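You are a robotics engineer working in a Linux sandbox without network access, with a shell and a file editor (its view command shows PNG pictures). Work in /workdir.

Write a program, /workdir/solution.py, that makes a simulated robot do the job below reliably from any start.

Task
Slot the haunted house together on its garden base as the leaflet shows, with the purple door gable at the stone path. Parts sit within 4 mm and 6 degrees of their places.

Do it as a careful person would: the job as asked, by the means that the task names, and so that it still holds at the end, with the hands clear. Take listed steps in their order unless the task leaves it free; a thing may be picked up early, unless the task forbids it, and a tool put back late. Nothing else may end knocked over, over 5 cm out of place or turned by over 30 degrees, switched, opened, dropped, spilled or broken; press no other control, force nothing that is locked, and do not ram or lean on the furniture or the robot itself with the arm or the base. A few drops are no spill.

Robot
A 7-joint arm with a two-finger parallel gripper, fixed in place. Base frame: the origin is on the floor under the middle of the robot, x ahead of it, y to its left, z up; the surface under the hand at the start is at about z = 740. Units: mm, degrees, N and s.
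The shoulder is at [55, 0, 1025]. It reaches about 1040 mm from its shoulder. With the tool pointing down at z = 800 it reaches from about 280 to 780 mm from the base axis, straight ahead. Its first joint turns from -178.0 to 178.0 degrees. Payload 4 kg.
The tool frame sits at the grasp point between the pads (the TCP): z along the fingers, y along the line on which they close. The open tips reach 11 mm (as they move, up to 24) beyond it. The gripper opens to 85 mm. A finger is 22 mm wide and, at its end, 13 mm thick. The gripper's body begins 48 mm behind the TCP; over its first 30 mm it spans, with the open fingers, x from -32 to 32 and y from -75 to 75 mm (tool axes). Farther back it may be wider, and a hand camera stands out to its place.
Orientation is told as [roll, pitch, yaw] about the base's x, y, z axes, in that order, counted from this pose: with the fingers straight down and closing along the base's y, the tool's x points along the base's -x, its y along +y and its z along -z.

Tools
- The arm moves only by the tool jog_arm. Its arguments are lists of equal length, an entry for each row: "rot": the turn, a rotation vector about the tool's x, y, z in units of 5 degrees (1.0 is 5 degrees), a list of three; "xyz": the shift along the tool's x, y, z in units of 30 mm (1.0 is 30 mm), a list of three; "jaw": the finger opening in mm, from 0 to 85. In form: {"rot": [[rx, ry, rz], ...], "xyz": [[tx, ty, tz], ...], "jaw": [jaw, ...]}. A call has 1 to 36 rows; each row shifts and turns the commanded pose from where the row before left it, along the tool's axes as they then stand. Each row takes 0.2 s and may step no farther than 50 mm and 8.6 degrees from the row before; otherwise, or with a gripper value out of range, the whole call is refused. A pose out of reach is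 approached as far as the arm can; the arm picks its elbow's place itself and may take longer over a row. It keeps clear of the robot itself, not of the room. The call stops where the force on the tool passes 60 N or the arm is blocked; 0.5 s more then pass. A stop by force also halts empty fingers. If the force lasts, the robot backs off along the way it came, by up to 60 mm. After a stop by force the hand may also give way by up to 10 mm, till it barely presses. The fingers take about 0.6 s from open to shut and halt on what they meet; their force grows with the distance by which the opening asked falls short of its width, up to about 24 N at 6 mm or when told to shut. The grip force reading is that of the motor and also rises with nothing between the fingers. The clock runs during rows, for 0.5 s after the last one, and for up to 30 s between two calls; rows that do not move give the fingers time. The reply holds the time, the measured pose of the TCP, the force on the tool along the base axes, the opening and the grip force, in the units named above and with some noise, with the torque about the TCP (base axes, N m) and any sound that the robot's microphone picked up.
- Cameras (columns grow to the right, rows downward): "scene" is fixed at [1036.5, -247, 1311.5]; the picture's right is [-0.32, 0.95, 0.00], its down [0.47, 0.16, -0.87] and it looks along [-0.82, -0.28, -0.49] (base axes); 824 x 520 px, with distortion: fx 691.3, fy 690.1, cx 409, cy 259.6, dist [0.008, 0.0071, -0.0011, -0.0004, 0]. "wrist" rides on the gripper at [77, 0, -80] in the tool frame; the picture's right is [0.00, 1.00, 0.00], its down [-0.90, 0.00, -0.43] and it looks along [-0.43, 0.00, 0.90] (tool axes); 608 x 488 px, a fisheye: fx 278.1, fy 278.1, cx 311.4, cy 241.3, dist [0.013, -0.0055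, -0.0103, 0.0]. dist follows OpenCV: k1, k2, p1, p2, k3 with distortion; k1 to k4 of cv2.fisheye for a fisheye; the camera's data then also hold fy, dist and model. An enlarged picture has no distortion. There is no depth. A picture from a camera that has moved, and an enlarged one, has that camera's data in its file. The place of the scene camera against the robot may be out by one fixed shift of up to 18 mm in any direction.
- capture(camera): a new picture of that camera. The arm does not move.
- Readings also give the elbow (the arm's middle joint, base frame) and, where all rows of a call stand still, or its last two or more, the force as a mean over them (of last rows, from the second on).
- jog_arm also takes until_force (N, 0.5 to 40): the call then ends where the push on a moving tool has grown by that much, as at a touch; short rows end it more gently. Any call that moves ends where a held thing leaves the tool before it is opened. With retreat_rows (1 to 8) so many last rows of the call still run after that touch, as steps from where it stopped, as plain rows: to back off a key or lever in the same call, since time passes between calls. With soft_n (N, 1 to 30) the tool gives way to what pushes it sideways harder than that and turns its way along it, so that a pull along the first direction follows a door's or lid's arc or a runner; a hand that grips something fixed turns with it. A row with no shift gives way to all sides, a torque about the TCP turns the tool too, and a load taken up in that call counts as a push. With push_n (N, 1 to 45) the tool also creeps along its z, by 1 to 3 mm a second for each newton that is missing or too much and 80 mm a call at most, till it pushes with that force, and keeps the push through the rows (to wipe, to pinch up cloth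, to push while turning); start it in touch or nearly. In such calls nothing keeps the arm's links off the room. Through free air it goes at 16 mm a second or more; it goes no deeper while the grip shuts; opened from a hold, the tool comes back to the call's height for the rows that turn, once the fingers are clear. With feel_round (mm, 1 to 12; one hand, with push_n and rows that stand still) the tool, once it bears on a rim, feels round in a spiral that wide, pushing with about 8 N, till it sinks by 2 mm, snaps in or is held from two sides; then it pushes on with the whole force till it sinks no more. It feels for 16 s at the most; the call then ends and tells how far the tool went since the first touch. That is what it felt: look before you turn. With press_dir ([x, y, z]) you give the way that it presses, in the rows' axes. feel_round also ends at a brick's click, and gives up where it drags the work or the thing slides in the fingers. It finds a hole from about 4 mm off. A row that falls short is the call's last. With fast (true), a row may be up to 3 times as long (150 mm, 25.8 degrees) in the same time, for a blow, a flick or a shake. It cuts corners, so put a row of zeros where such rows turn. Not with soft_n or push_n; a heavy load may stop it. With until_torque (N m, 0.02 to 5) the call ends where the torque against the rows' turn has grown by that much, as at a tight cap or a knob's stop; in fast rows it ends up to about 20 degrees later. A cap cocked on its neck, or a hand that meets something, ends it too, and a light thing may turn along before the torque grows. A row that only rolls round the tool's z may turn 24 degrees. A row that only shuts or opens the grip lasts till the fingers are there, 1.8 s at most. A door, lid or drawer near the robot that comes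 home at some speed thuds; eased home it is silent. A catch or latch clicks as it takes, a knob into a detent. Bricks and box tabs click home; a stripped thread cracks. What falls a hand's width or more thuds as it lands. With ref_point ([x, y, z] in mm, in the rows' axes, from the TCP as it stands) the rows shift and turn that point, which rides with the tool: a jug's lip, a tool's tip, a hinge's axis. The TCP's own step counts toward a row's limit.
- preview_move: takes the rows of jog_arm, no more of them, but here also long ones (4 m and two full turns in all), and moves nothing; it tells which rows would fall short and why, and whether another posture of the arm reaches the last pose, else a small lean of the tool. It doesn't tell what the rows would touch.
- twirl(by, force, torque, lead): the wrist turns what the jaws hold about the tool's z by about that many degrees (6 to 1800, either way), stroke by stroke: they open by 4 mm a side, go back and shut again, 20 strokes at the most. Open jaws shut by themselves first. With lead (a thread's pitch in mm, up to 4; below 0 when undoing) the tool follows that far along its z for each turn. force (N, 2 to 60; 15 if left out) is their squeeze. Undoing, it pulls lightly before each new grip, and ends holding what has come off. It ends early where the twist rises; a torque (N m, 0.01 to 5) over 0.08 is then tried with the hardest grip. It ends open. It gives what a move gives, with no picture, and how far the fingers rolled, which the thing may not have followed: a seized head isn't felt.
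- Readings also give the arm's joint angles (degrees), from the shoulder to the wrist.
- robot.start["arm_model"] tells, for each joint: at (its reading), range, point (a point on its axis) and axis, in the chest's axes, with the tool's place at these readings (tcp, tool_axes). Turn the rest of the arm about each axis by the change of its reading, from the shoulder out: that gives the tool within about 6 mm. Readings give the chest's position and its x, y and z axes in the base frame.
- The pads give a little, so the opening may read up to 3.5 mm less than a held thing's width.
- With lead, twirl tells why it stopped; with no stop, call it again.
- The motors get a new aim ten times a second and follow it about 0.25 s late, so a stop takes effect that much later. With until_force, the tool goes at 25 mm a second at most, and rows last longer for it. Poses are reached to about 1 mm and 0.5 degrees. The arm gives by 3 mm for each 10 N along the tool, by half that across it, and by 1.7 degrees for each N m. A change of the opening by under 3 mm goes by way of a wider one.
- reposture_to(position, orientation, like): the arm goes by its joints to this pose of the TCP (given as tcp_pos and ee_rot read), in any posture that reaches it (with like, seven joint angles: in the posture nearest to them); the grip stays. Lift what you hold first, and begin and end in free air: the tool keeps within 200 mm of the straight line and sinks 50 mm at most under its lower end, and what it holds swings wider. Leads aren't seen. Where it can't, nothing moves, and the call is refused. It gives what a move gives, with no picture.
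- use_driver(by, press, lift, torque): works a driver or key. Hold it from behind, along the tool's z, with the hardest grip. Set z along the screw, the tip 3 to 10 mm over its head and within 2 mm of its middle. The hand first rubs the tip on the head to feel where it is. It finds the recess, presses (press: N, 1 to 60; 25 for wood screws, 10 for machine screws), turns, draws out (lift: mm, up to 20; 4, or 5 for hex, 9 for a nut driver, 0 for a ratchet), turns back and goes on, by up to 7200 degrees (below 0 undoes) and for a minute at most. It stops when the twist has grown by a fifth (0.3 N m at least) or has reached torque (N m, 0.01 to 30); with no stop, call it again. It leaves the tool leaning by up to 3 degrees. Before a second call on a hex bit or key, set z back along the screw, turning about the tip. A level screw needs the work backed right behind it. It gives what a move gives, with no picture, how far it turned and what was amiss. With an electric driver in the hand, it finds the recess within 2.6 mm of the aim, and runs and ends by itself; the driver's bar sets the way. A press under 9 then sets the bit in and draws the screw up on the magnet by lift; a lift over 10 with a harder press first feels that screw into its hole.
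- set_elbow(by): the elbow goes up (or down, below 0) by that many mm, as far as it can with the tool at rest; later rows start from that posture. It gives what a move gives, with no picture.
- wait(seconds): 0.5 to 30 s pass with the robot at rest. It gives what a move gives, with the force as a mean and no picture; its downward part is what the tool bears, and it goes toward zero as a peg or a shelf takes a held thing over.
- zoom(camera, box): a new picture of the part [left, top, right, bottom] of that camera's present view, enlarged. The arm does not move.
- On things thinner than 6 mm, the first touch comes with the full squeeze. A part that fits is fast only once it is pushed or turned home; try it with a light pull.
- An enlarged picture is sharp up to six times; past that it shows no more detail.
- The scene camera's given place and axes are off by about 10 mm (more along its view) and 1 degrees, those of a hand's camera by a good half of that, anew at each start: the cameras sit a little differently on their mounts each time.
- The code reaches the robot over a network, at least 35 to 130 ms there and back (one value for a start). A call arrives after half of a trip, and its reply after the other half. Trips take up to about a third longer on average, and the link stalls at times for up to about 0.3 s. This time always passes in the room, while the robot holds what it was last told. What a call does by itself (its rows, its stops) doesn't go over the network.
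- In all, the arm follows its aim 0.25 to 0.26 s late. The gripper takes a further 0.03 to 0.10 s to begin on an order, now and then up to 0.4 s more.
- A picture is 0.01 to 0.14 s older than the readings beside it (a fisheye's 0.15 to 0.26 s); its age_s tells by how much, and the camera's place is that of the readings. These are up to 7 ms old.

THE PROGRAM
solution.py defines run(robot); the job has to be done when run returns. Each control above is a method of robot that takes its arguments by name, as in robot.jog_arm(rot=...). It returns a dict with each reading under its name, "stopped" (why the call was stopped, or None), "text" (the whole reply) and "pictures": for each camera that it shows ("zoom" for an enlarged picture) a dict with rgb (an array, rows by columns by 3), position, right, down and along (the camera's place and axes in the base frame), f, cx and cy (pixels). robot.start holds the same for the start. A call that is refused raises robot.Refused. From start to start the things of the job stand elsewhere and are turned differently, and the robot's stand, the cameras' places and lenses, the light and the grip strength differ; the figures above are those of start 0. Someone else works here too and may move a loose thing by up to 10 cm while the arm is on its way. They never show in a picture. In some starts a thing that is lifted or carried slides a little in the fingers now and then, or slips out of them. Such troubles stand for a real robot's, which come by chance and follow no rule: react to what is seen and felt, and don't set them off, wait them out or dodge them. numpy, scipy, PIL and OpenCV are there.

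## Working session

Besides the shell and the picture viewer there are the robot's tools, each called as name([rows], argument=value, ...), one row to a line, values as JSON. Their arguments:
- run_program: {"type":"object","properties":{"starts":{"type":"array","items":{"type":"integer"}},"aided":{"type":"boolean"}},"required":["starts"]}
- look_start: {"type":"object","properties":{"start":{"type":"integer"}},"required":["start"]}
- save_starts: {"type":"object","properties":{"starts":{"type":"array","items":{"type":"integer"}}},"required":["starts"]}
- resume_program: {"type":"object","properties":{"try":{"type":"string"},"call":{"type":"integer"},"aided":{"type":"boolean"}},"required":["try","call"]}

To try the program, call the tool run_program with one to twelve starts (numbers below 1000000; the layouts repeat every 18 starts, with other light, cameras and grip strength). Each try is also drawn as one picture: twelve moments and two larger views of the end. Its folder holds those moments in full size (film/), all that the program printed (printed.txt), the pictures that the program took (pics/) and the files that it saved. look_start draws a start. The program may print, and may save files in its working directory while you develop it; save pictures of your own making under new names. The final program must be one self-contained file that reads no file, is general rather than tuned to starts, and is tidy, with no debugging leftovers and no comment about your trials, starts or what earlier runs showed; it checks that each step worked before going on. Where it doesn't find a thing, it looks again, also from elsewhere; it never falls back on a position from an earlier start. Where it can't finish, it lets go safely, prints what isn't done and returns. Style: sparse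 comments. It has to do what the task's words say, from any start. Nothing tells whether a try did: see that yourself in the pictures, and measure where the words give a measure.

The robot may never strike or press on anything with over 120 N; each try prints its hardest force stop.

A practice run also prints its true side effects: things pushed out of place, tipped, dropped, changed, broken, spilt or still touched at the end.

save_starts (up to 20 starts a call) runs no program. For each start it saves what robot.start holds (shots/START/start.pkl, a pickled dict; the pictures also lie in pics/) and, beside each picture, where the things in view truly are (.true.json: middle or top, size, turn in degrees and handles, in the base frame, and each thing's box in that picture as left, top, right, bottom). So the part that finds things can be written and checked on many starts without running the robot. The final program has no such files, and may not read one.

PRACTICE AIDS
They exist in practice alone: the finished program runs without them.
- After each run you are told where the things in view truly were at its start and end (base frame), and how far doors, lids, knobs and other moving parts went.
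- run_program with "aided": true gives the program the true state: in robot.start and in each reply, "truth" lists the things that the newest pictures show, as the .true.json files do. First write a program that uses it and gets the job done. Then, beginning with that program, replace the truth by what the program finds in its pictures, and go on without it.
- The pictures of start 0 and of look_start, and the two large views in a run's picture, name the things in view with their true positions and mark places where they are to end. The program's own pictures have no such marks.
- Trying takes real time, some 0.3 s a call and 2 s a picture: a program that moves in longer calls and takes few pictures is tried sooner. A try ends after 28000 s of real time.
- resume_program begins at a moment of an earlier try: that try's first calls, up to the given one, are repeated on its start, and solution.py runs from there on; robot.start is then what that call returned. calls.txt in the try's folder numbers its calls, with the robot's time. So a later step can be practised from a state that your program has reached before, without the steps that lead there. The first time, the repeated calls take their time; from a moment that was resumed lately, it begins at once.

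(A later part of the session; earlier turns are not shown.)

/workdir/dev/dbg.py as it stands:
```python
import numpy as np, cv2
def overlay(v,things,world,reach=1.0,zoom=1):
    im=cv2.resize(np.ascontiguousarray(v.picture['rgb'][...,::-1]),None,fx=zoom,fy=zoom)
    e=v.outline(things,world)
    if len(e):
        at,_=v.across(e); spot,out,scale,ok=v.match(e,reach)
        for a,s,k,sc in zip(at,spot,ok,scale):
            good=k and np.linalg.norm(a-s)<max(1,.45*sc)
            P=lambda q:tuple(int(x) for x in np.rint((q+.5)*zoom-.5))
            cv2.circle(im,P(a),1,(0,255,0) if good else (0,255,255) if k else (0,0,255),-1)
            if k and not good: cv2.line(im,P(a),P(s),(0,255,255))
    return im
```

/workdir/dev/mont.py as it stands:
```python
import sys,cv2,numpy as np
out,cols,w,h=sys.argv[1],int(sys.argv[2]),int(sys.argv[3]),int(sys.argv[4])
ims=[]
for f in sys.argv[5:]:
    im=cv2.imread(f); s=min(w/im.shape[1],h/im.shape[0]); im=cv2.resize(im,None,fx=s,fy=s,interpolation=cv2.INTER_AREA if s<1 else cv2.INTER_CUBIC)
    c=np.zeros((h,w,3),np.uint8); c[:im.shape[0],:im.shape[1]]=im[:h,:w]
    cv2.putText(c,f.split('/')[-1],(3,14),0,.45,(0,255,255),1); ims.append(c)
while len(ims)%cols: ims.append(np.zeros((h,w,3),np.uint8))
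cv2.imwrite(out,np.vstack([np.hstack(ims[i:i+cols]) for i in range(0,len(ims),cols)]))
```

```bash
cd /workdir; sed -n 1,330p dev/job.py
```

```text
# ---------------------------------------------------------------- grasps and places

Grasp = namedtuple('Grasp', 'tool width opening way')
Place = namedtuple('Place', 'stand local depth stage')
FACES, EDGES, SCOOP = range(3)
SEATED, RACKED, LOOSE = range(3)

STEPS = ['window gable', 'door gable', 'side', 'side', 'roof', 'ghost', 'tree']
RACKS = [[('window gable', 75, 0), ('tree', 0, 0), ('side', -75, -12)],
         [('door gable', 75, 0), ('side', 0, -12), ('ghost', -75, 0)]]
HOUSE = flat(-28, 18, 0)
SEATS = {**{kind: [flat(x, y, 0)] for kind, (x, y, _) in SLOTS.items()},
         'roof': [HOUSE @ flat(0, 0, 55.9, yaw) for yaw in (0, 180)],
         'side': [HOUSE @ flat(x, 0, 0, yaw) for x in (-42, 42) for yaw in (90, -90)]}
SEAT_DEPTH = {'side': 80, 'roof': 8}
SLOT_DEPTH = 11.5
# Where the fingertips may reach to on a part's faces; the first is the usual hold.
GABLE_TIPS = [(0, 69), (0, 107), (22, 78), (-22, 78)]
TIPS = {'window gable': GABLE_TIPS, 'door gable': GABLE_TIPS, 'side': [(0, 41), (0, 57), (30, 50), (-30, 50)],
        'roof': [(0, 69)], 'ghost': [(0, 18), (0, 41)], 'tree': [(0, 37), (0, 74)]}
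# Where a plate has edges for both pads: the middle, the way across and the width.
GABLE_SPANS = [(53.5, 35.4, 0, 70.9), (-53.5, 35.4, 0, 70.9), (0, -13.5, 90, 40), (0, 83.2, 90, 79.4)]
SPANS = {'window gable': GABLE_SPANS, 'door gable': GABLE_SPANS, 'side': [(x, 35, 0, 70) for x in (0, 22, -22, 52, -52)],
         'ghost': [(0, 22, 0, 66.9), (0, 8, 90, 34), (0, 47, 90, 29.5), (0, -13.5, 90, 22)],
         'tree': [(0, 25, 90, 13.5), (0, -13.5, 90, 22)]}
SCOOP_SLOPE, SCOOP_RUN, OVERHANG = 40, 4, 21
FREE_SPOTS = {'base': [(0, 15), (30, -10), (60, -10), (85, -10), (10, -55), (-60, -55), (60, 62)],
              'rack': [(x, y) for x in (-35, 0, 35) for y in (-50, -37, 37, 50)]}


def grasps(part, way):
    """The holds of one sort: on the faces or the chimney, across the edges of a lying plate, or under its top end."""
    if way == FACES:
        width, most = 20 if part.kind == 'roof' else 4, 56 if part.fallen else 32
        return [Grasp(flat(x, 0, z + 25, yaw) @ DOWN @ pose((0, 0, 25 * (k > 0)), (0, lean, 0)) @ pose((0, 0, -25 * (k > 0))),
                      width, width + (20 if part.stage == LOOSE else 28), way)
                for k, (x, z) in enumerate(TIPS[part.kind][:None if part.stage == LOOSE else 1])
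                for yaw in range(0, 360, 90 if part.kind == 'roof' else 180) for lean in range(-most, most + 1, 4)]
    if way == EDGES:
        return [Grasp(flat(x, 0, z, face) @ UPRIGHT @ flat(0, 0, tip_of(min(width + 11, 85)) - 2, across + yaw) @ DOWN,
                      width, min(width + 11, 85), way)
                for x, z, across, width in SPANS.get(part.kind, []) for face in (0, 180) for yaw in (0, 180)]
    return [Grasp(flat(0, 0, part.corners[:, 2].max() - depth + 25, yaw) @ DOWN, 4, 22, way)
            for depth in (20, 14, 9.5) for yaw in (0, 180) if part.kind != 'roof']


def propped(part, T, share=1.0):
    """A lying plate's pose when it has been tipped about its foot, by this share of the way to the scoop's slope."""
    up = np.sign(T[2, 1])
    foot = np.array([0, -2 * up, part.corners[:, 2].min()])
    angle = share * (SCOOP_SLOPE - np.degrees(np.arcsin(T[2, 2])))
    return T @ pose(foot, (-up * angle, 0, 0)) @ pose(-foot)


def scooping(part, T, grasp, share):
    """The tool's pose, at its final slope, with the end of the lying plate between the pads."""
    end, final = (0, -2 * np.sign(T[2, 1]), part.corners[:, 2].max()), propped(part, T)
    return pose(carry(propped(part, T, share), end) - carry(final, end)) @ final @ grasp.tool


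def way_in(part, T, grasp):
    """Where the open hand comes down on a part at T."""
    if grasp.way != SCOOP:
        return T @ grasp.tool
    under = propped(part, T)[:3, 1] * np.sign(T[2, 1]) * (grasp.opening - grasp.width) / 2
    return pose(under + SCOOP_RUN * T[:3, 2]) @ scooping(part, T, grasp, 0)


def shortfall(part, place):
    """How far a part's lowest point is from where a place would have it, in the stand's axes."""
    foot = foot_of(part, place)
    return carry(inv(place.stand.T) @ part.T, foot) - carry(place.local, foot)


def foot_of(part, place):
    heights = carry(place.local, part.corners)[:, 2]
    return part.corners[heights < heights.min() + 1].mean(0)


class Part(Thing):
    def __init__(self, kind, local, rack=None):
        super().__init__(kind, local, rack)
        self.rack, self.slot, self.stage, self.fallen, self.misses = rack, local, RACKED, False, 0

    def sits_in(self, place, within=3):
        there = carry(place.stand.T @ place.local, self.corners)
        return norm(there - carry(self.T, self.corners)).max() < within


# ---------------------------------------------------------------- the job

LEVEL = [15, 15, 0, 0, 0, 10]


class Job:
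    def __init__(self, robot):
        self.robot, self.arm, self.wrist = robot, Arm(robot), Camera()
        self.whole = View(robot.start['pictures']['wrist'], self.wrist)
        self.world, self.parts, self.table, self.setbacks = [], [], 740.0, 0
        self.base = self.back = self.lost = None
        self.chance = np.random.default_rng(0)
        self.held = self.grasp = self.origin = self.first_hold = None

    # -- looking

    def picture(self, points=None):
        """A wrist picture: the whole view, or enlarged round these points."""
        blockers = hand_shape(self.arm.T, self.arm.now['opening'])
        if points is None:
            return View(self.robot.capture(camera='wrist')['pictures']['wrist'], self.wrist, blockers)
        size = self.whole.size
        uv = self.whole.project(points, self.arm.T @ self.arm.lens @ self.wrist.mount)
        low, high = np.clip([uv.min(0), uv.max(0)], size / 2 - 190, size / 2 + 190)
        half = max((high - low).max() / 2 + 8, 50)
        middle = np.clip((low + high) / 2, half, size - half)
        box = [int(v) for v in (*(middle - half), *(middle + half))]
        return View(self.robot.zoom(camera='wrist', box=box)['pictures']['zoom'], self.wrist, blockers)

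    def close_up(self, thing, margin=10):
        points = np.vstack([carry(t.T, t.corners) for t in family(thing, self.world)])
        return self.picture(np.vstack([points + margin * d for d in np.r_[np.eye(3)[:2], -np.eye(3)[:2]]]))

    def overlook(self, centre, out, aside, twist, lean=0, height=205):
        """Takes the hand to a viewpoint, given along and across the line from the shoulder to centre."""
        ray = flat(*centre[:2], self.table + THICK, bearing(centre[:2] - self.arm.shoulder[:2]))
        self.arm.travel(self.over(ray @ flat(out, aside, height, twist) @ DOWN @ pose(turn=(0, lean, 0)), REACH - 30))

    def place_by_colour(self, thing, views, centre, radius, cell=4.0):
        """Shifts and turns a thing over the table to where its colours match best. Returns the score."""
        hinge, rows = thing.hinge, []
        for member in family(thing, self.world):
            some = patches(member.kind)
            if member is not thing:
                some = some[(some[:, 3] >= 0) & (some[:, 2] > 12)]
            rows.append(np.c_[carry(inv(hinge) @ member.T, some[:, :3]), some[:, 3]])
        found, score = search(views, np.vstack(rows), centre, hinge[2, 3], radius, cell)
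        thing.local = found @ inv(hinge) @ thing.T
        return score

    def refine(self, thing, views, spreads):
        for spread in spreads:
            vote(views, thing, self.world, spread)
        return fit(views, thing, self.world, LEVEL, [2, 1.5, 1, 1])

    def find(self, thing, views, centre, radius):
        """Searches the views for a thing that has kept its height and tilt."""
        before = thing.T
        score, share = self.place_by_colour(thing, views, centre, radius), self.refine(thing, views, (14, 5))
        print(f'find {thing.kind} {score:.2f} {share:.2f}', vector_of(thing.T).round(1))  #DEBUG
        if score < 0.2 or share < 0.45:
            thing.local = before
        return thing.local is not before

    def seek(self, thing, radius):
        """Looks for a thing from several viewpoints round its last known place."""
        centre = thing.T[:3, 3]
        for out, aside in [(-0.4, 0), (-0.3, 0.5), (-0.3, -0.5), (-0.8, 0), (0, 0.9), (0, -0.9)]:
            self.overlook(centre, out * radius, aside * radius, np.clip(self.arm.twist(self.arm.T), -90, 90), height=240)
            if self.find(thing, [self.picture()], centre, radius):
                return
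        raise Trouble(f'the {thing.kind} was not found')

    def relocate(self, thing):
        """Measures a thing on the table again. Returns whether it was about where it was expected."""
        before = thing.T
        share = self.refine(thing, [self.close_up(thing)], (5,))
        print(f'  relocate {thing.kind} {share:.2f}', vector_of(inv(before) @ thing.T).round(2))  #DEBUG
        if share > 0.5:
            return True
        thing.local = before
        if not self.find(thing, [self.picture()], before[:2, 3], 140):
            self.seek(thing, 180)
            return False
        change = vector_of(inv(before) @ thing.T)
        return norm(change[:3]) < 6 and norm(change[3:]) < 4

    def calibrate(self):
        """Looks at the base from five viewpoints, to measure it and the camera's place on the hand together."""
        arm, base = self.arm, self.base
        centre, wide, close, tools = base.T[:3, 3], [], [], []
        stations = [(-110, 110, 100), (-85, 80, 0, 0, 180), (-40, 0, 0, 22), (-85, -80, 0, 0, 180), (-110, -110, -100)]
        for station in stations[::1 if arm.twist(arm.T) > 0 else -1]:
            self.overlook(centre, *station)
            wide.append(self.picture())
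            if not close:
                self.place_by_colour(base, wide, centre, 200)
            close.append(self.close_up(base, 20))
            tools.append(arm.T)
        arm.align(tools, [v.given for v in close])
        self.place_by_colour(base, wide, centre, 200)
        lawn = carry(base.T, [row[:3] for row in patches('base') if row[3] == COLOUR['green']])
        self.wrist.cast = np.median([tint(v.sample(v.project(lawn))) for v in wide], (0, 1)) - TINTS[COLOUR['green'], 0]
        share = fit(close, base, self.world, [20, 20, 15, 0, 0, 10], [16, 12, 8, 4, 2, 1, 1], with_mount=True)
        print('calib', round(share, 2), vector_of(base.T).round(2), vector_of(self.wrist.mount).round(2), arm.offset.round(2), self.wrist.cast.round(2))  #DEBUG
        if share > 0.72:
            return wide
        self.wrist.mount, self.wrist.cast = np.eye(4), 0
        base.local = flat(*base.T[:2, 3], centre[2], bearing(base.T[:, 0]))
        return None

    def survey(self):
        """Finds the base, both racks with their parts, and the roof."""
        arm, scene = self.arm, View(self.robot.start['pictures']['scene'], Camera())
        base = self.base = Thing('base', flat(0, 0, self.table + THICK))
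        self.world.append(base)
        self.place_by_colour(base, [scene], arm.shoulder, 850, 8)
        arm.straighten()
        views = self.calibrate()
        for radius in (200, 500, 500):
            if not views:
                centre, views = base.T[:3, 3], []
                for aside in (-0.5, 0, 0.5):
                    self.overlook(centre, -150, aside * radius, 0, height=280)
                    views.append(self.picture())
                self.place_by_colour(base, views, centre, radius)
                views = self.calibrate()
        if not views:
            raise Trouble('the garden base was not found')
        self.table, centre = base.T[2, 3] - THICK, base.T[:3, 3]
        racks = [Thing('rack', pose(centre)) for _ in RACKS]
        groups = [[rack] + [Part(kind, flat(0, y, z), rack) for kind, y, z in load] for rack, load in zip(racks, RACKS)]
        for group in groups + [[Part('roof', flat(*centre[:2], self.table))]]:
            self.world += group
            if not self.find(group[0], views, centre, 450):
                self.seek(group[0], 450)
        self.parts = [thing for thing in self.world if isinstance(thing, Part)]
        # The racks flank the base and the leaflet stands behind it.
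        self.back = flat(*centre[:2], self.table, bearing(racks[0].T[:3, 3] - racks[1].T[:3, 3]))
        if carry(inv(self.back), arm.shoulder)[1] > 0:
            self.back = self.back @ flat(0, 0, 0, 180)

    def circle(self, centre, width):
        """Takes the hand to one viewpoint after another round a spot."""
        near = max(-190, 400 - norm(centre[:2] - self.arm.shoulder[:2]))
        for out, aside, lean in ((100, width, 10), (0, 0, 30), (100, -width, 10), (170, 0, 0)):
            yield self.overlook(centre, near + out, aside, 0, lean)

    def locate(self, part):
        """Finds a part that was dropped or is not as it was left, and notes how it stands or lies."""
        centre = np.r_[part.hinge[:2, 3], self.table - 2]
        for radius in (180, 260, 400):
            views = [self.picture() for _ in self.circle(centre, 0.8 * radius)]
            for stand in self.world:
                before = stand.local
                if not isinstance(stand, Part) and self.refine(stand, views, (14, 5)) < 0.5:
                    stand.local = before
            guesses = hunt(views, part.kind, [thing for thing in self.world if isinstance(thing, Part)], centre, radius)
            self.world.append(part)
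            fits = []
            for part.local in guesses + [place.stand.T @ place.local for place in self.places(part)]:
                fits.append((fit(views, part, self.world, [8, 8, 8, 12, 12, 12], [6, 4, 3, 2, 1.5, 1]), part.local))
            share, part.local = max(fits, key=lambda f: f[0])
            print(f'hunt {part.kind}', np.round([f[0] for f in fits], 2), vector_of(part.hinge)[:3].round(1))  #DEBUG
            if share > 0.35 and self.inspect(part):
                return
            self.world.remove(part)
        part.local = pose(centre - part.middle)
        raise Trouble(f'the {part.kind} was not found again')

    def inspect(self, part):
        """Measures a loose part closely from all sides. Returns whether it is really there."""
        views = [self.close_up(part, 15) for _ in self.circle(part.hinge[:3, 3], 120)]
        for slack in (6, 3):
            share = fit(views, part, self.world, [slack] * 3 + [2 * slack] * 3, [slack / 1.5, 2, 1, 1])
        print(f'inspect {part.kind} {share:.2f}', vector_of(part.hinge)[:3].round(1), part.T[:3, 1:3].T.round(2).tolist())  #DEBUG
        hook(self, part)  #DEBUG
        if share < 0.55:
            return False
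        part.stage, part.fallen = LOOSE, True
        for place in self.places(part):
            if part.sits_in(place):
                part.parent, part.local, part.stage = place.stand, place.local, place.stage
                break
        return True

    # -- planning

    def relief(self, *skip):
        return Relief([thing for thing in self.world if thing not in skip], self.base.T[:3, 3], self.table)

    def room_for(self, T, opening, relief):
        """Whether the hand can come down to T."""
        return all(relief.gaps(carry(lifted(T, height), hand_points(opening))).min() > 0 for height in (2, 25, 50, 80))

    def strain(self, T):
        """A cost that grows with the tool's tilt, towards the limits of the arm, and towards the leaflet."""
        stretch, twist, tilt = self.arm.stretch(T), abs(self.arm.twist(T)), tilt_of(T)
        _, behind, height = carry(inv(self.back) @ T, (0, 0, -self.arm.hand))
        return (1.5 * max(stretch - REACH + 25, 0) + 10 * max(stretch - REACH, 0) + 50 * (stretch > REACH)
                + 2 * max(330 - stretch, 0) + 0.05 * twist + 2 * max(twist - 140, 0) + 100 * max(twist - 170, 0)
                + 10 * max(self.arm.bend(T) - 110, 0) + 0.5 * tilt + 3 * max(tilt - 50, 0)
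                + (tilt > 25) * max(behind - 80 - 0.4 * height, 0))

    def takes(self, part, T, way, relief):
        """The grasps of one sort that suit a part at T, with their costs."""
        if way == SCOOP and (abs(T[2, 0]) > 0.14 or not -0.05 < T[2, 2] < 0.6):
            return
        for k, grasp in enumerate(grasps(part, way)):
            take = way_in(part, T, grasp)
            if tilt_of(take) > 60 or part.stage == LOOSE and self.arm.stretch(take) > REACH:
                continue
            later = [scooping(part, T, grasp, share) for share in (0.3, 1) if way == SCOOP]
            if all(self.room_for(P, grasp.opening, relief) for P in [take] + later):
                cost = self.strain(lifted(take, 20)) + self.chance.uniform(0, 25 * part.misses)
                if way == SCOOP:
                    cost += 0.1 * norm(carry(inv(self.back) @ take, (0, 0, -100))[:2])
                yield cost + k * (0.05 if way == FACES else 1) * (part.stage == LOOSE), grasp

    def places(self, part):
        """The slots in which a part can stand: its seats that are still free, and its place in the rack."""
        taken = [p.local[:3, 3] for p in self.parts if p.kind == part.kind and p.stage == SEATED and p is not part]
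        flips = [flat(0, 0, 0, yaw) for yaw in ((0, 180) if part.fallen else (0,))]
        return ([Place(self.base, seat @ flip, SEAT_DEPTH.get(part.kind, SLOT_DEPTH), SEATED)
                 for seat in SEATS[part.kind] for flip in flips if all(norm(seat[:3, 3] - p) > 20 for p in taken)]
                + [Place(part.rack, part.slot @ flip, SLOT_DEPTH, RACKED) for flip in flips if part.rack])

    def ledges(self, part, relief):
        """Places where a plate can lie with its top end over an edge and a finger can get under it, with their costs."""
        lying = pose((0, OVERHANG, 2), (-90, 0, 0)) @ flat(0, 0, -part.corners[:, 2].max(), 180 * (part.T[2, 1] < 0)) @ flat(0, 0, 0, 180)
        foot = part.corners[part.corners[:, 2] < part.corners[:, 2].min() + 1]
        for stand in [thing for thing in self.world if thing.kind in FREE_SPOTS]:
            for side in range(4):
                along, out = stand.corners.max(0)[[side % 2, 1 - side % 2]]
                for x in np.linspace(25 - along, along - 25, int(along / 15)):
                    for yaw in (-25, 0, 25):
                        place = Place(stand, flat(0, 0, 0, 90 * side) @ flat(x, out, 0, yaw) @ lying, 0, LOOSE)
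                        there = stand.T @ place.local
                        if relief.gaps(carry(there, foot)).max() < 5 and relief.gaps(carry(there, 1.04 * part.skin)).min() > -1:
                            costs = [cost for cost, _ in self.takes(part, there, SCOOP, relief)]
                            if costs:
```

```bash
cd /workdir; sed -n 330,660p dev/job.py
```

```text
                            if costs:
                                yield min(costs), place

    def arch(self, a, b, part, hold, opening, relief):
        """How far above the line from a to b the hand and its load have to pass."""
        points = np.vstack([hand_points(opening), carry(hold, part.skin[::3])])
        return 12 - min(relief.gaps(carry(T, points)).min() for T in self.arm.path(a, b, 10, eased=False))

    def moves(self, part):
        """The grasps and places by which a part can be brought on, the easiest first."""
        relief, options = self.relief(part), []
        takes = [take for way in (FACES, SCOOP) for take in self.takes(part, part.T, way, relief)]
        for place in self.places(part):
            for cost, grasp in takes if place.stage < part.stage else []:
                give = place.stand.T @ place.local @ grasp.tool
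                if tilt_of(give) < 58 and self.room_for(give, grasp.opening, relief):
                    cost += self.strain(raised(give, place.depth + 12)) + 40 * place.stage
                    if part.kind == 'roof':
                        cost += 2 * tilt_of(give) + 25 * abs(grasp.tool[0, 1])
                    options.append((cost, grasp, place))
        takes = list(self.takes(part, part.T, EDGES, relief)) if part.stage == LOOSE else []
        for later, place in sorted(self.ledges(part, relief), key=lambda ledge: ledge[0])[:60] if takes else []:
            for cost, grasp in takes:
                take, give = part.T @ grasp.tool, place.stand.T @ place.local @ grasp.tool
                if tilt_of(give) < 5 and self.arm.stretch(give) < REACH and self.room_for(give, grasp.opening, relief):
                    height = self.arch(take, give, part, inv(grasp.tool), grasp.opening, relief)
                    options.append((cost + later + self.strain(give) + 60 + 0.5 * height + 0.1 * norm(give[:3, 3] - take[:3, 3]), grasp, place))
        return sorted(options, key=lambda option: option[0])

    def plan(self, kind):
        """The part of this kind to handle next, how to hold it and where to put it."""
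        waiting = [p for p in self.parts if p.kind == kind and p.stage != SEATED]
        options = []
        for part in [p for p in waiting if p.stage == max(q.stage for q in waiting)]:
            for cost, grasp, place in self.moves(part)[:15]:
                take, give = way_in(part, part.T, grasp), place.stand.T @ place.local @ grasp.tool
                if not part.fallen or self.arm.can_pass([self.over(take), self.arm.drawn_in(take, REACH), self.over(take),
                                                         self.over(give), self.arm.drawn_in(give, REACH)]):
                    options.append((cost, part, grasp, place))
                    print(f'plan {kind} cost {cost:.0f} stage {part.stage}>{place.stage} on {place.stand.kind} way {grasp.way} {grasp.width} at', grasp.tool[::2, 3].round(), 'tilt', round(tilt_of(take)), round(tilt_of(give)), 'stretch', round(self.arm.stretch(take)), round(self.arm.stretch(give)), 'twist', round(self.arm.twist(take)), round(self.arm.twist(give)))  #DEBUG
                    break
        if not options:
            raise Trouble(f'there is no room for the hand at the {kind}')
        return min(options, key=lambda o: o[0])[1:]

    def over(self, T, limit=REACH - 8):
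        """T, or the pose above it at which the hand and its load clear everything on the way there."""
        top = max([self.table + THICK + 122] + [carry(t.T, t.corners)[:, 2].max() for t in self.world if t is not self.held])
        points = np.array([(x, 0, z) for x, z in ((-11, 30), (11, 30), (95, -70))], float)
        if self.held:
            points = np.vstack([points, carry(self.held.local, self.held.corners)])
        hang = max(-(points @ P[2, :3]).min() for P in self.arm.path(self.arm.aim, T, 200, eased=False))
        return self.arm.drawn_in(raised(T, max(0, top + hang + 14 - T[2, 3])), limit)

    # -- handling

    def approach(self, stand, local, rise):
        """Comes down to rise above a tool pose that is given on a stand. False if the stand has been moved."""
        arm = self.arm
        arm.travel(self.over(lifted(stand.T @ local, rise)))
        if isinstance(stand, Part) and stand.stage == LOOSE:
            return True
        if not self.relocate(stand):
            return False
        goal = arm.drawn_in(lifted(stand.T @ local, rise), REACH)
        if arm.aim[2, 3] - goal[2, 3] < 8:
            return True
        if arm.creep(goal, 5):
            arm.move(raised(arm.aim, 15), 8)
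        return self.relocate(stand)

    def draw_near(self, stand, T):
        """If the tool pose T on a stand is out of reach, slides the stand closer under the fingertips."""
        arm = self.arm
        if arm.stretch(T) <= REACH or stand.kind not in FREE_SPOTS:
            return False
        shift = arm.drawn_in(T, REACH - 6)[:3, 3] - T[:3, 3]
        spots = [flat(x, y, 0, yaw) @ DOWN @ pose(turn=(0, lean, 0)) @ pose((0, 0, -tip_of(0)))
                 for yaw in (0, 90, 180, 270) for lean in (-24, -12, 0, 12, 24) for x, y in FREE_SPOTS[stand.kind]]
        spots.sort(key=lambda s: self.strain(raised(stand.T @ s, 30)) + 0.3 * norm(s[:2, 3]))
        relief = self.relief(stand)
        spot = next((s for s in spots if self.room_for(stand.T @ s, 20, relief)), None)
        if spot is None or arm.stretch(stand.T @ spot) > REACH:
            raise Trouble(f'the {stand.kind} is out of reach')
        print('slide', stand.kind, shift.round(1), vector_of(spot @ inv(DOWN)).round())  #DEBUG
        arm.jaw = 0
        if self.approach(stand, spot, 70):
            if arm.creep(raised(stand.T @ spot, -5), 3, 4) and arm.T[2, 3] < (stand.T @ spot)[2, 3] + 6:
                goal = pose(shift * (1 + 3 / norm(shift))) @ arm.aim
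                arm.jog([arm.aim] * 4 + arm.path(arm.aim, goal, max(2, norm(shift) / 30), eased=False), push_n=6)
                stand.local = pose(shift) @ stand.local
            arm.move(raised(arm.aim, 15), 8)
            arm.travel(self.over(arm.aim))
            self.relocate(stand)
        return True

    def headroom(self, part, T):
        """How far the tool has to rise from T for the fingertips to be well clear of a part."""
        return carry(inv(upward(T)) @ part.T, part.corners)[:, 2].max() + 36

    def reach_for(self, kind):
        """Plans a move and brings the open hand over the part."""
        for _ in range(10):
            part, grasp, place = self.plan(kind)
            stand, take = part.parent or part, way_in(part, part.T, grasp)
            if (self.draw_near(place.stand, raised(place.stand.T @ place.local @ grasp.tool, place.depth + 12))
                    or self.draw_near(stand, raised(take, 20))):
                continue
            self.arm.jaw = grasp.opening
            if self.approach(stand, inv(stand.T) @ take, self.headroom(part, take)):
                return part, grasp, place
        raise Trouble(f'the {kind} could not be approached')

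    def pick(self, part, grasp):
        """Takes a part with the open hand that is over it, and lifts it a little."""
        arm, goal = self.arm, way_in(part, part.T, grasp)
        above = lifted(goal, 0 if grasp.way == FACES else 7)
        blocked = arm.creep(above, 6)
        if not blocked:
            arm.settle(above, within=0.8, tries=5)
            if grasp.way != FACES and arm.creep(lifted(arm.aim, -9), 2, 1):
                blocked = (inv(goal) @ arm.T)[2, 3] < -2.5
                arm.aim = lifted(arm.aim, max(tip_of(grasp.width) - tip_of(grasp.opening) - 1, 0))
        print('  at grip', blocked, vector_of(inv(goal) @ arm.T).round(2), arm.now['contact_force'])  #DEBUG
        if not blocked and grasp.way == SCOOP:
            arm.follow([pose(-(SCOOP_RUN + 2) * part.T[:3, 2]) @ raised(goal, (arm.T - goal)[2, 3] + 0.5)])
            arm.grip(0)
            print('  pinch', arm.now['opening'], arm.now['gripper_force'], arm.now['contact_force'])  #DEBUG
            hook(self, part)  #DEBUG
            shift = pose(arm.aim[:3, 3] - scooping(part, part.T, grasp, 0.1)[:3, 3])
            arm.jog([shift @ scooping(part, part.T, grasp, share) for share in np.r_[0.15:1.05:12j]])
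            part.local = arm.aim @ inv(grasp.tool)
        if blocked or abs(arm.grip(0) - grasp.width) > 0.1 * grasp.width + 1.5:
            part.misses += 1
            self.lose(part)
            raise Trouble(f'the grip missed the {part.kind}')
        print('  grip', arm.now['opening'], arm.now['gripper_force'], arm.now['contact_force'])  #DEBUG
        self.held, self.grasp = part, grasp
        self.origin = Place(part.parent, part.local, SLOT_DEPTH, part.stage)
        part.put(part.T, arm)
        self.square_in_pads()
        self.first_hold = part.local
        self.measure_hold(moved=grasp.way == SCOOP)
        self.first_hold = part.local
        arm.creep(lifted(arm.aim, 17), 8, 4)
        self.measure_hold()
        if self.origin.stand and norm(carry(part.local @ inv(self.first_hold), (0, 0, 0))) > 8:
            raise Trouble(f'the {part.kind} slid in the fingers')

    def square_in_pads(self):
        """Puts the held part in the nearest pose that the flat pads allow."""
        hold = self.held.local
        k = np.argmax(abs(hold[1, :3]))
        square = np.cross(hold[:3, k] * np.sign(hold[1, k]), (0, 1, 0))
        centre = carry(hold, self.grasp.tool[:3, 3])
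        self.held.local = pose(centre * (1, 0, 1), np.degrees(square)) @ pose(-centre) @ hold

    def check_grip(self):
        if abs(self.arm.now['opening'] - self.grasp.width) > 0.15 * self.grasp.width + 1.5:
            raise Trouble(f'the {self.held.kind} slipped')

    def measure_hold(self, moved=True):
        """Measures where the part is in the fingers, allowing for a slide since it was gripped."""
        self.check_grip()
        arm, part, before = self.arm, self.held, self.held.T
        seen = carry(before, part.corners[(carry(part.local, part.corners)[:, 0] > 5) | (self.grasp.way == EDGES)])
        view, holds = self.picture(np.vstack([seen, seen - (0, 0, 15)])), [part.local]
        if self.grasp.way == EDGES:
            hinge, slack, reaches = arm.T @ pose((0, 0, tip_of(self.grasp.width))), [2, 0.5, 1, 2, 4, 3], [4, 2, 1, 0.7]
        else:
            hinge, reaches = upward(arm.T), [1.8, 1, 0.6, 0.5]
            slack = [3] * 6 if part.kind == 'roof' else [0.3, 0.3, 3, 0.3, 0.3, 0.3] if moved else [1, 0.3, 0.2, 0.3, 0.3, 0.3]
            if moved:
                bite = 25 - carry(self.first_hold, part.corners)[:, 2].min()
                holds = [inv(arm.T) @ lifted(arm.T, -slide) @ self.first_hold for slide in np.arange(-8, bite, 4)]
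        fits = []
        for part.local in holds:
            share = fit([view], part, self.world, slack, reaches, hinge)
            fits.append((share - 0.004 * norm(carry(part.T, part.middle) - carry(before, part.middle)), part.local))
        share, part.local = max(fits, key=lambda f: f[0])
        print(f'  hold {share:.2f}', np.round([f[0] for f in fits], 2), vector_of(inv(hinge) @ part.T @ inv(before) @ hinge).round(2))  #DEBUG
        hook(self, part)  #DEBUG

    def insert(self, place):
        """Lowers the held part into a place until it is both felt and seen to be at the bottom."""
        arm, part, stand = self.arm, self.held, place.stand
        nudges, near = [0, 0, 0.8, -0.8, 1.5, -1.5, 0, 0], False
        for _ in range(14):
            self.check_grip()
            near = self.relocate(stand) if near else self.approach(stand, place.local @ inv(part.local), place.depth + 12)
            if not near:
                continue
            self.measure_hold()
            goal = stand.T @ place.local @ pose((0, nudges.pop(0), 0)) @ inv(part.local)
            entry = raised(goal, place.depth + 3)
            if arm.stretch(entry) > REACH + 4:
                raise Trouble(f'the place of the {part.kind} is out of reach')
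            if not arm.creep(entry, 4):
                arm.settle(entry, carry(part.local, foot_of(part, place)))
            print('  entry', shortfall(part, place).round(2), turn_of(inv(stand.T @ place.local) @ part.T).round(2))  #DEBUG
            bottom = raised(arm.aim, goal[2, 3] - arm.T[2, 3])
            touched = place.depth > 30 and arm.creep(raised(bottom, 12), 4, 3) or arm.creep(raised(bottom, -7), 4, 1.5)
            print('  down', touched, shortfall(part, place).round(2), arm.now['contact_force'])  #DEBUG
            if touched:
                near = self.relocate(stand)
                self.measure_hold()
                miss = shortfall(part, place)
                print('  seated', near, miss.round(2))  #DEBUG
                if near and norm(miss[:2]) < 3 and -7 < miss[2] < 5.5:
                    return
            arm.move(raised(arm.aim, place.depth + 10 - shortfall(part, place)[2]), 8)
            if not nudges:
                break
        raise Trouble(f'the {part.kind} would not go in')

    def release(self):
        arm, part = self.arm, self.held
        part.put(part.T, None)
        self.held = None
        arm.grip(min(self.grasp.opening, arm.now['opening'] + 20))
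        arm.move(arm.drawn_in(lifted(arm.aim, max(self.headroom(part, arm.aim) + 4, 10)), REACH), 15)

    def leave_in(self, place):
        """Lets go of the part and checks that it stays."""
        arm, part = self.arm, self.held
        self.release()
        part.parent, part.local, part.stage = place.stand, place.local, place.stage
        across = part.T[:3, 1] * np.sign(part.T[:3, 1] @ (arm.shoulder - part.T[:3, 3]))
        upright = flat(*part.hinge[:3, 3], bearing(arm.aim[:, 1]) + 90) @ DOWN
        arm.travel(self.over(pose(60 * across) @ (upright if tilt_of(arm.aim) > 33 else arm.aim)))
        self.relocate(place.stand)
        share = fit([self.close_up(part)], part, self.world, [1, 1, 1, 1.5, 1.5, 1], [3, 1.5, 1, 1])
        print(f'  check {share:.2f}', vector_of(inv(place.local) @ part.local).round(2))  #DEBUG
        if share > 0.45 and part.sits_in(place):
            part.local = place.local
        else:
            self.lose(part)

    def lay(self, place):
        """Carries a plate that is held by its edges low over the table, and lays it down."""
        arm, part = self.arm, self.held
        goal = place.stand.T @ place.local @ inv(part.local)
        height = self.arch(arm.aim, goal, part, part.local, self.grasp.opening, self.relief(part))
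        corners = [arm.aim, raised(arm.aim, height), raised(goal, height)]
        arm.follow([arm.drawn_in(T, REACH) for a, b in zip(corners, corners[1:]) for T in arm.path(a, b, 25)])
        arm.creep(raised(goal, 8), 4)
        arm.creep(raised(goal, -5), 2, 1.5)
        print('  laid', height, shortfall(part, place).round(2), arm.now['opening'])  #DEBUG
        self.release()
        if not self.inspect(part):
            self.lose(part)

    def lose(self, part):
        part.put(part.T, None)
        self.world.remove(part)
        self.lost, self.held, part.stage = part, None, LOOSE

    def empty_hand(self):
        """Puts a part that is still held back where it came from, and takes the open hand up."""
        arm, part = self.arm, self.held
        if part and self.origin.stand and arm.now['opening'] > 2:
            try:
                if norm(shortfall(part, self.origin)) > 4:
                    self.insert(self.origin)
                return self.leave_in(self.origin)
            except Trouble as trouble:
                print(f'Setting the {part.kind} down:', trouble)
        if self.held and arm.now['opening'] > 2:
            back = (self.origin.stand.T if self.origin.stand else np.eye(4)) @ self.origin.local @ inv(self.first_hold)
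            arm.travel(self.over(back))
            arm.creep(arm.drawn_in(raised(back, -3), REACH), 4, 3)
            self.release()
            self.lose(part)
        elif self.held:
            self.lose(part)
        if arm.jaw == 0:
            arm.grip(min(arm.now['opening'] + 20, 85))
        arm.travel(self.over(arm.aim))

    def undone(self):
        seated = [part.kind for part in self.parts if part.stage == SEATED]
        return [kind for i, kind in enumerate(STEPS) if STEPS[:i + 1].count(kind) > seated.count(kind)]

    def assemble(self):
        """Takes the steps in their order; a part that goes astray is found and brought back first."""
        for _ in range(90):
            if not self.undone():
                break
            try:
                if self.held or self.lost:
                    self.empty_hand()
                if self.lost:
                    self.locate(self.lost)
                    self.lost = None
                else:
                    part, grasp, place = self.reach_for(self.undone()[0])
                    self.pick(part, grasp)
                    if grasp.way == EDGES:
                        self.lay(place)
                    else:
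                        self.insert(place)
                        self.leave_in(place)
            except Trouble as trouble:
                print('Setback:', trouble)
                self.setbacks += 1
                if self.setbacks > 24:
                    break


def run(robot):
    job = Job(robot)
    try:
        job.survey()
        job.assemble()
        job.empty_hand()
        job.overlook(job.base.T[:3, 3], -150, 0, 0, height=260)
    except Trouble as trouble:
        print('Stopped:', trouble)
    print('Not in place: ' + ', '.join(job.undone()) if job.undone() else 'The house is together.')
```

```bash
cd /workdir; cat dev/off.py; echo ------; cat dev/h1.py; echo ------; cat dev/ev.py; echo ------; cat dev/show.py; ls runs | tail -40; du -sh runs; df -h /workdir | tail -1
```

```text
import sys, json, pickle, glob, types, os
import numpy as np
src=''.join(open(f'/workdir/dev/{f}.py').read()+'\n' for f in ('vision','arm','job'))+open('/workdir/dev/tail.py').read().replace('OPTIONS','dict(loud=1)')
exec(src)
from dbg import overlay
print=_print
def rundir(run): return run if '/' in str(run) else sorted(glob.glob(f'/workdir/runs/{run}*'),key=len)[0]
def logof(run):
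    d=rundir(run); L=pickle.load(open(d+'/log.pkl','rb'))
    files=sorted(f for f in glob.glob(d+'/pics/*.png') if not f.split('/')[-1].startswith('000'))
    pics=[e for e in L if e['pic']]
    assert len(files)>=len(pics),(len(files),len(pics))
    for e,f in zip(pics,files[len(files)-len(pics):]): e['file']=f
    return {e['n']:e for e in L}
def jobof(e):
    j=_unpack(pickle.loads(e['state']),types.SimpleNamespace(start=e['last'])); j.arm.can_pass=lambda p:True
    return j
def viewof(e,j=None):
    j=j or jobof(e); st=pickle.loads(e['state'])
    pic=dict(list(e['pic'].values())[0]); pic['rgb']=cv2.imread(e['file'])[...,::-1].copy()
    return View(pic,j.wrist,hand_shape(st['T'],st['opening']))
------
"""h1.py run n1,n2,.. : hunt offline"""
import sys,time; sys.path.insert(0,'/workdir/dev')
from off import *
import off
off.SHARP=float(os.environ.get('SHARP',1))
NAME=dict(tree='bare tree',side='house side',roof='house roof')
RES=[]
def test(run,ns,radius=200,show=False,centre=None):
    L=logof(run); j=jobof(L[ns[-1]]); views=[viewof(L[n],j) for n in ns]; p=j.lost
    if p in j.world: j.world.remove(p)
    tr=[t for n in ns for t in L[n]['truth'] if t['name']==NAME.get(p.kind,p.kind)]
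    others=[q.hinge[:3,3] for q in j.world if q.kind==p.kind]
    tr=max(tr,key=lambda t:min([norm(o-t['centre']) for o in others]+[999]))
    c=np.r_[(p.hinge[:2,3]+tr['centre'][:2])/2,j.table] if centre is None else centre
    t=time.time(); SCORES.clear()
    Ts=hunt(views,p.kind,[q for q in j.world if isinstance(q,Part)],c,radius); t1=time.time()-t
    j.world.append(p); out=[]
    for T,s in zip(Ts+[pl.stand.T@pl.local for pl in j.places(p)],SCORES+[0]*6):
        p.local=T; d0=norm(p.hinge[:3,3]-j.arm.offset-tr['centre'])
        sh=fit(views,p,j.world,[8,8,8,12,12,12],[6,4,3,2,1.5,1])
        out.append((sh,s,d0,norm(p.hinge[:3,3]-j.arm.offset-tr['centre']),np.degrees(np.arccos(p.T[2,2]))-tr['tilt'],p.local))
    b=max(out,key=lambda o:o[0])
    RES.append(b[3]<5 and abs(b[4])<6)
    if not RES[-1] or show or b[0]<0.5: print(run,ns[0],p.kind,'tilt',tr['tilt'],'z',tr['centre'][2],f't {t1:.1f} {time.time()-t-t1:.1f}','OK' if b[3]<5 and abs(b[4])<6 else 'BAD', ' | '.join(f'{"*" if o is b else ""}{o[0]:.2f} {o[1]:.2f} {o[2]:.0f}>{o[3]:.0f}' for o in out))
    if show:
        p.local=b[5]; ims=[]
        for k,v in enumerate(views): f=f'/tmp/h{k}.png'; cv2.imwrite(f,overlay(v,[p],j.world,1.5)); ims.append(f)
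        os.system(f'python3 /workdir/dev/mont.py /workdir/dev/m.png 3 608 490 '+' '.join(ims))
def sets(run):
    L=logof(run); out=[]
    for line in open(rundir(run)+'/dbg.txt'):
        if 'guess' in line or 'hunt' in line:
            n=int(line[1:].split()[0])
            if n not in [o[-1] for o in out]:
                ns=[]
                while n in L and (not L[n]['pic'] or L[n]['name']=='capture') and pickle.loads(L[n]['state'])['lost'] is not None and len(ns)<(4 if 'hunt' in line else 3):
                    if L[n]['pic']: ns.insert(0,n)
                    n-=1
                if ns: out.append(ns)
    return out
if __name__=='__main__':
    if len(sys.argv)>2 and sys.argv[2].isdigit():
        test(sys.argv[1],[s for s in sets(sys.argv[1]) if s[-1]>=int(sys.argv[2])][0],show=True)
    else:
        for run in sys.argv[1:]:
            last=-99
            for ns in sets(run):
                if ns[0]-last>16 and not (run=='017_start13' and 200<ns[0]<900): test(run,ns)
                last=ns[-1]
        print(sum(RES),len(RES))
------
"""ev.py what run...: replays relocate / hold / check pictures offline"""
import sys,re; sys.path.insert(0,'/workdir/dev')
from off import *
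import off
what=sys.argv[1]
def truth_of(e,name,at):
    ts=[t for t in e['truth'] if t['name']==name]
    return min(ts,key=lambda t:norm(at-t['centre'])) if ts else None
NAME=dict(base='garden base',rack='slotted block',tree='bare tree',side='house side',roof='house roof')
off.print=lambda *a:None
for run in sys.argv[2:]:
    L=logof(run); rows=[]; first={}
    for line in open(rundir(run)+'/dbg.txt'):
        m=re.match(r'\[(\d+) \d+s\] +(relocate|hold|check) (\S+)',line)
        if not m or m[2]!=what: continue
        n=int(m[1]); e=L[n]; j=jobof(e); v=viewof(e,j); j.picture=lambda p=None:v
        if what=='relocate':
            c=[t for t in j.world if t.kind==m[3] and t.parent is None]
            eye=v.T; t=min(c,key=lambda t:norm(v.project(t.hinge[:3,3])-v.size/2))
            share=j.refine(t,[v],(5,)); mid=t.hinge[:3,3]-j.arm.offset
            tr=truth_of(e,NAME.get(t.kind,t.kind),mid)
            d=(mid-tr['centre']) if tr else np.zeros(3); dy=wrap(2*(bearing(t.T[:,0])-tr['yaw']))/2 if tr and 'yaw' in tr else 0
            rows.append((n,share,*d[:2],dy))
            if share<0.62 or norm(d[:2])>1.8 or abs(dy)>1.1: print(run,n,t.kind,f'{share:.2f}',d[:2].round(1),round(dy,1),'was',line.split(m[3])[1][:6])
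        if what=='hold':
            p=j.held; moved='] [' in line and len(line.split('[')[2].split())>1
            if moved and 'h' in first: j.first_hold=first['h']; p.local=first['l']
            j.measure_hold(moved)
            if not moved: first['h']=p.local
            first['l']=p.local
            mid=p.hinge[:3,3]-j.arm.offset; tr=truth_of(e,NAME.get(p.kind,p.kind),mid); d=(mid-tr['centre'])@p.T[:3,:3]
            rows.append((n,0,*d))
            if norm(d)>1.6: print(run,n,p.kind,moved,d.round(1))
    r=np.array(rows); print(run,len(r),'mean',r[:,1:].mean(0).round(2),'sd',r[:,1:].std(0).round(2))
------
"""show.py run n n ... [run n ...]: pictures with the model as believed just after each"""
import sys; sys.path.insert(0,'/workdir/dev')
from off import *
ims=[]
for a in sys.argv[1:]:
    if not a.isdigit(): L=logof(a); continue
    n=max(k for k in L if k<=int(a) and L[k]["pic"]); v=viewof(L[n]); j=jobof(L[n+1] if n+1 in L else L[n]); j.arm.now=L[n]['last']
    im=overlay(v,j.world,j.world,1.5)
    f=f'/tmp/o{len(ims)}_{n}.png'; cv2.imwrite(f,im); ims.append(f)
os.system(f'python3 /workdir/dev/mont.py /workdir/dev/m.png {min(3,len(ims))} 608 608 '+' '.join(ims))
012_start1
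012_start11
012_start12
012_start13
012_start14
012_start2
012_start3
012_start4
012_start5
012_start6
012_start8
012_start9
013_start7
014_start13
014_start7
015_start0
015_start10
015_start12
015_start15
015_start16
015_start17
015_start2
015_start4
016_start1
016_start11
016_start13
016_start3
016_start5
016_start6
016_start7
016_start8
017_start1
017_start11
017_start13
017_start3
017_start5
017_start6
017_start7
017_start8
018_start13
2.4G	runs
/dev/vda        252G  3.9G   78G   5% /
```

```bash
cd /workdir; cat dev/why.py; cat dev/exp_drag.py; ls runs/018* | head -30; ls runs/017* | head -40
```

```text
"""why.py run n kind"""
import sys,time; sys.path.insert(0,'/workdir/dev')
from off import *
L=logof(sys.argv[1]); j=jobof(L[int(sys.argv[2])]); kind=sys.argv[3]
for p in j.parts:
    if p.kind!=kind or p.stage==SEATED: continue
    relief=j.relief(p); print(p.kind,p.stage,'in base',vector_of(inv(j.base.T)@p.hinge)[:3].round(), 'axes z', p.T[2,:3].round(2))
    gap=lambda T,o:min(relief.gaps(carry(lifted(T,h),hand_points(o))).min() for h in (2,25,50,80))
    for way in (FACES,EDGES,SCOOP):
        g=[(round(gap(way_in(p,p.T,g),g.opening)),round(tilt_of(way_in(p,p.T,g))),round(j.arm.stretch(way_in(p,p.T,g))),g.tool[::2,3].round().tolist()) for g in grasps(p,way) if tilt_of(way_in(p,p.T,g))<62]
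        print(' way',way,len(list(j.takes(p,p.T,way,relief))),sorted(g,reverse=True)[:5])
    for pl in j.places(p):
        print(' place',vector_of(pl.local).round(),sorted([round(gap(pl.stand.T@pl.local@g.tool,g.opening),1) for g in grasps(p,FACES)])[-4:])
    if p.stage==LOOSE: print(' ledges',len(list(j.ledges(p,relief))))

def _build(self):
    self.survey()
    arm, base = self.arm, self.base
    for thing, spot, jaw, push, sign in ((base, (0, 10), 0, 5, 1), (base, (0, 10), 60, 10, 1), (self.world[5], (0, -37), 0, 6, 1)):
        at = carry(thing.T, (*spot, 0))
        ray = bearing(at - arm.shoulder)
        arm.jaw = jaw
        tip = 25 - 13 * (jaw / 85) ** 2
        T = flat(*at, ray) @ DOWN @ pose(turn=(0, 10, 0)) @ pose((0, 0, -tip))
        if thing is not base:
            T = thing.T @ flat(*spot, 0, 0) @ DOWN @ pose((0, 0, -tip))
            if abs(arm.twist(T)) > 90:
                T = T @ flat(0, 0, 0, 180)
        print('stretch', arm.stretch(T))
        self.travel(raised(T, 90))
        arm.jog([arm.aim])
        self.relocate(thing)
        arm.move(raised(T, 12))
        print(arm.creep(raised(T, -5), 3, 2), arm.T[2, 3] - T[2, 3])
        goal = pose(carry(flat(0, 0, 0, ray), (-20, 0, 0))) @ arm.aim
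        print(arm.jog([arm.aim] * 5 + arm.path(arm.aim, goal, 2, eased=False), push_n=push))
        print(arm.now['text'])
        arm.aim = arm.T
        arm.move(raised(arm.aim, 90))
        arm.jog([arm.aim])
        before = thing.T
        self.find(thing, [self.picture()], before[:2, 3], 100)
        print('moved', vector_of(inv(before) @ thing.T).round(1))

Job.build = _build
calls.txt
dbg.txt
film
film.png
log.pkl
pics
printed.txt
solution.py
runs/017_start1:
calls.txt
dbg.txt
film
film.png
log.pkl
pics
printed.txt
solution.py

runs/017_start11:
calls.txt
dbg.txt
film
film.png
log.pkl
pics
printed.txt
solution.py

runs/017_start13:
calls.txt
dbg.txt
film
film.png
log.pkl
pics
printed.txt
solution.py

runs/017_start3:
calls.txt
dbg.txt
film
film.png
log.pkl
pics
printed.txt
solution.py
```

```bash
cd /workdir; (time python3 dev/ev.py relocate 015_start0 015_start10 015_start12 015_start15 > /tmp/e1.txt 2>&1) 2>/tmp/t1.txt & (python3 dev/ev.py hold 015_start0 015_start10 015_start12 015_start15 015_start16 015_start17 015_start2 015_start4 > /tmp/e2.txt 2>&1); wait; cat /tmp/e1.txt /tmp/e2.txt /tmp/t1.txt; diff <(grep -n -A8 '^PALETTE' dev/vision_v4.py) <(grep -n -A8 '^PALETTE' dev/vision.py)
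```

```text
015_start0 193 base 0.50 [2.5 0.5] -0.5 was  0.49 
015_start0 59 mean [ 0.87  0.37  0.19 -0.32] sd [0.06 0.48 0.41 0.26]
Traceback (most recent call last):
  File "/workdir/dev/ev.py", line 19, in <module>
    eye=v.T; t=min(c,key=lambda t:norm(v.project(t.hinge[:3,3])-v.size/2))
               ~~~^^^^^^^^^^^^^^^^^^^^^^^^^^^^^^^^^^^^^^^^^^^^^^^^^^^^^^^^
ValueError: min() iterable argument is empty
015_start0 34 window gable True [ 0.1 -0.5 -2.2]
015_start0 49 window gable True [ 0.6 -0.5 -2.1]
015_start0 52 window gable True [ 0.  -0.1 -4.1]
015_start0 60 window gable True [ 0.7 -0.1 -2. ]
015_start0 63 window gable True [-0.1 -0.4 -2.9]
015_start0 75 window gable True [ 0.4  0.1 -3. ]
015_start0 44 mean [ 0.   -0.02 -0.22 -0.39] sd [0.   0.57 0.34 1.08]
015_start10 5 mean [ 0.   -0.07 -0.36 -0.03] sd [0.   0.39 0.26 0.25]
015_start12 2 mean [ 0.    0.13 -0.41 -0.63] sd [0.   0.35 0.09 0.62]
015_start15 42 window gable True [-0.4 -0.3  2.2]
015_start15 47 window gable True [0.2 0.1 1.8]
015_start15 113 side True [0.1 0.  2.1]
015_start15 235 tree True [0.1 0.5 1.7]
015_start15 30 mean [0.   0.01 0.01 0.71] sd [0.   0.45 0.36 0.62]
015_start16 49 window gable True [-0.2  0.1  2.1]
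015_start16 128 side True [-0.9 -0.4  1.8]
015_start16 34 mean [ 0.   -0.2   0.01  0.03] sd [0.   0.46 0.31 0.71]
015_start17 49 door gable True [0.3 0.1 1.7]
015_start17 58 door gable True [ 0.1  0.5 -5.2]
015_start17 174 ghost True [0.1 0.6 2.1]
015_start17 36 mean [ 0.   -0.    0.12  0.22] sd [0.   0.35 0.33 1.1 ]
015_start2 39 mean [ 0.    0.01 -0.06 -0.31] sd [0.   0.36 0.4  0.48]
015_start4 36 window gable True [-0.3  0.2 -2.6]
015_start4 41 window gable True [ 0.2  0.6 -2.2]
015_start4 48 window gable True [ 0.1  0.6 -1.7]
015_start4 68 door gable True [-0.8 -0.2  3.7]
015_start4 75 door gable True [-0.8  0.1  3.7]
015_start4 89 side True [ 0.   0.3 -1.8]
015_start4 115 side True [-0.9  0.3 -2.3]
015_start4 120 side True [-0.2  0.5 -2. ]
015_start4 142 roof False [-0.  -0.3 -1.7]
015_start4 149 roof True [-0.2  0.7 -1.6]
015_start4 196 ghost True [ 0.2 -0.5 -1.9]
015_start4 30 mean [ 0.   -0.06  0.03 -0.86] sd [0.   0.46 0.33 1.38]

real	0m32.848s
user	0m28.969s
sys	0m0.335s
1,9c1,9
< 64:PALETTE = dict(green=(85, 125, 70), orange=(150, 66, 20), purple=(80, 46, 88), grey=(95, 80, 76),
< 65-               white=(150, 135, 115), bark=(55, 33, 20), rim=(82, 58, 44), slate=(55, 49, 56),
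< 66-               cap=(72, 66, 70), brick=(115, 45, 30), wood=(190, 135, 88), pumpkin=(225, 100, 45), stone=(200, 188, 170))
< 67-COLOUR = {name: i for i, name in enumerate(PALETTE)}
< 68-TINTS = tint(list(PALETTE.values()))
< 69-SPREAD = np.array([0.13, 0.18, 0.45], np.float32)
< 70-UPRIGHT = pose(turn=(90, 0, 0))
< 71-
< 72-
---
> 65:PALETTE = dict(green=[(85, 125, 70)], wood=[(190, 135, 88)], pumpkin=[(225, 100, 45)], stone=[(200, 188, 170)],
> 66-               rim=[(82, 58, 44)], slate=[(52, 48, 52)], cap=[(72, 66, 70)], brick=[(115, 45, 30)],
> 67-               grey=[(54, 55, 46), (115, 115, 117)], purple=[(48, 33, 52), (100, 73, 131)],
> 68-               orange=[(88, 46, 14), (183, 107, 47)], white=[(110, 98, 76), (212, 212, 203)],
> 69-               bark=[(41, 28, 15), (86, 70, 55)], yellow=[(118, 103, 30), (187, 168, 58)],
> 70-               black=[(25, 22, 16), (43, 41, 40)])
> 71-COLOUR = {name: i for i, name in enumerate(PALETTE)}
> 72-TINTS = tint([(shades[0], shades[-1]) for shades in PALETTE.values()])
> 73-SPREAD = np.array([0.13, 0.18, 0.45], np.float32)
```

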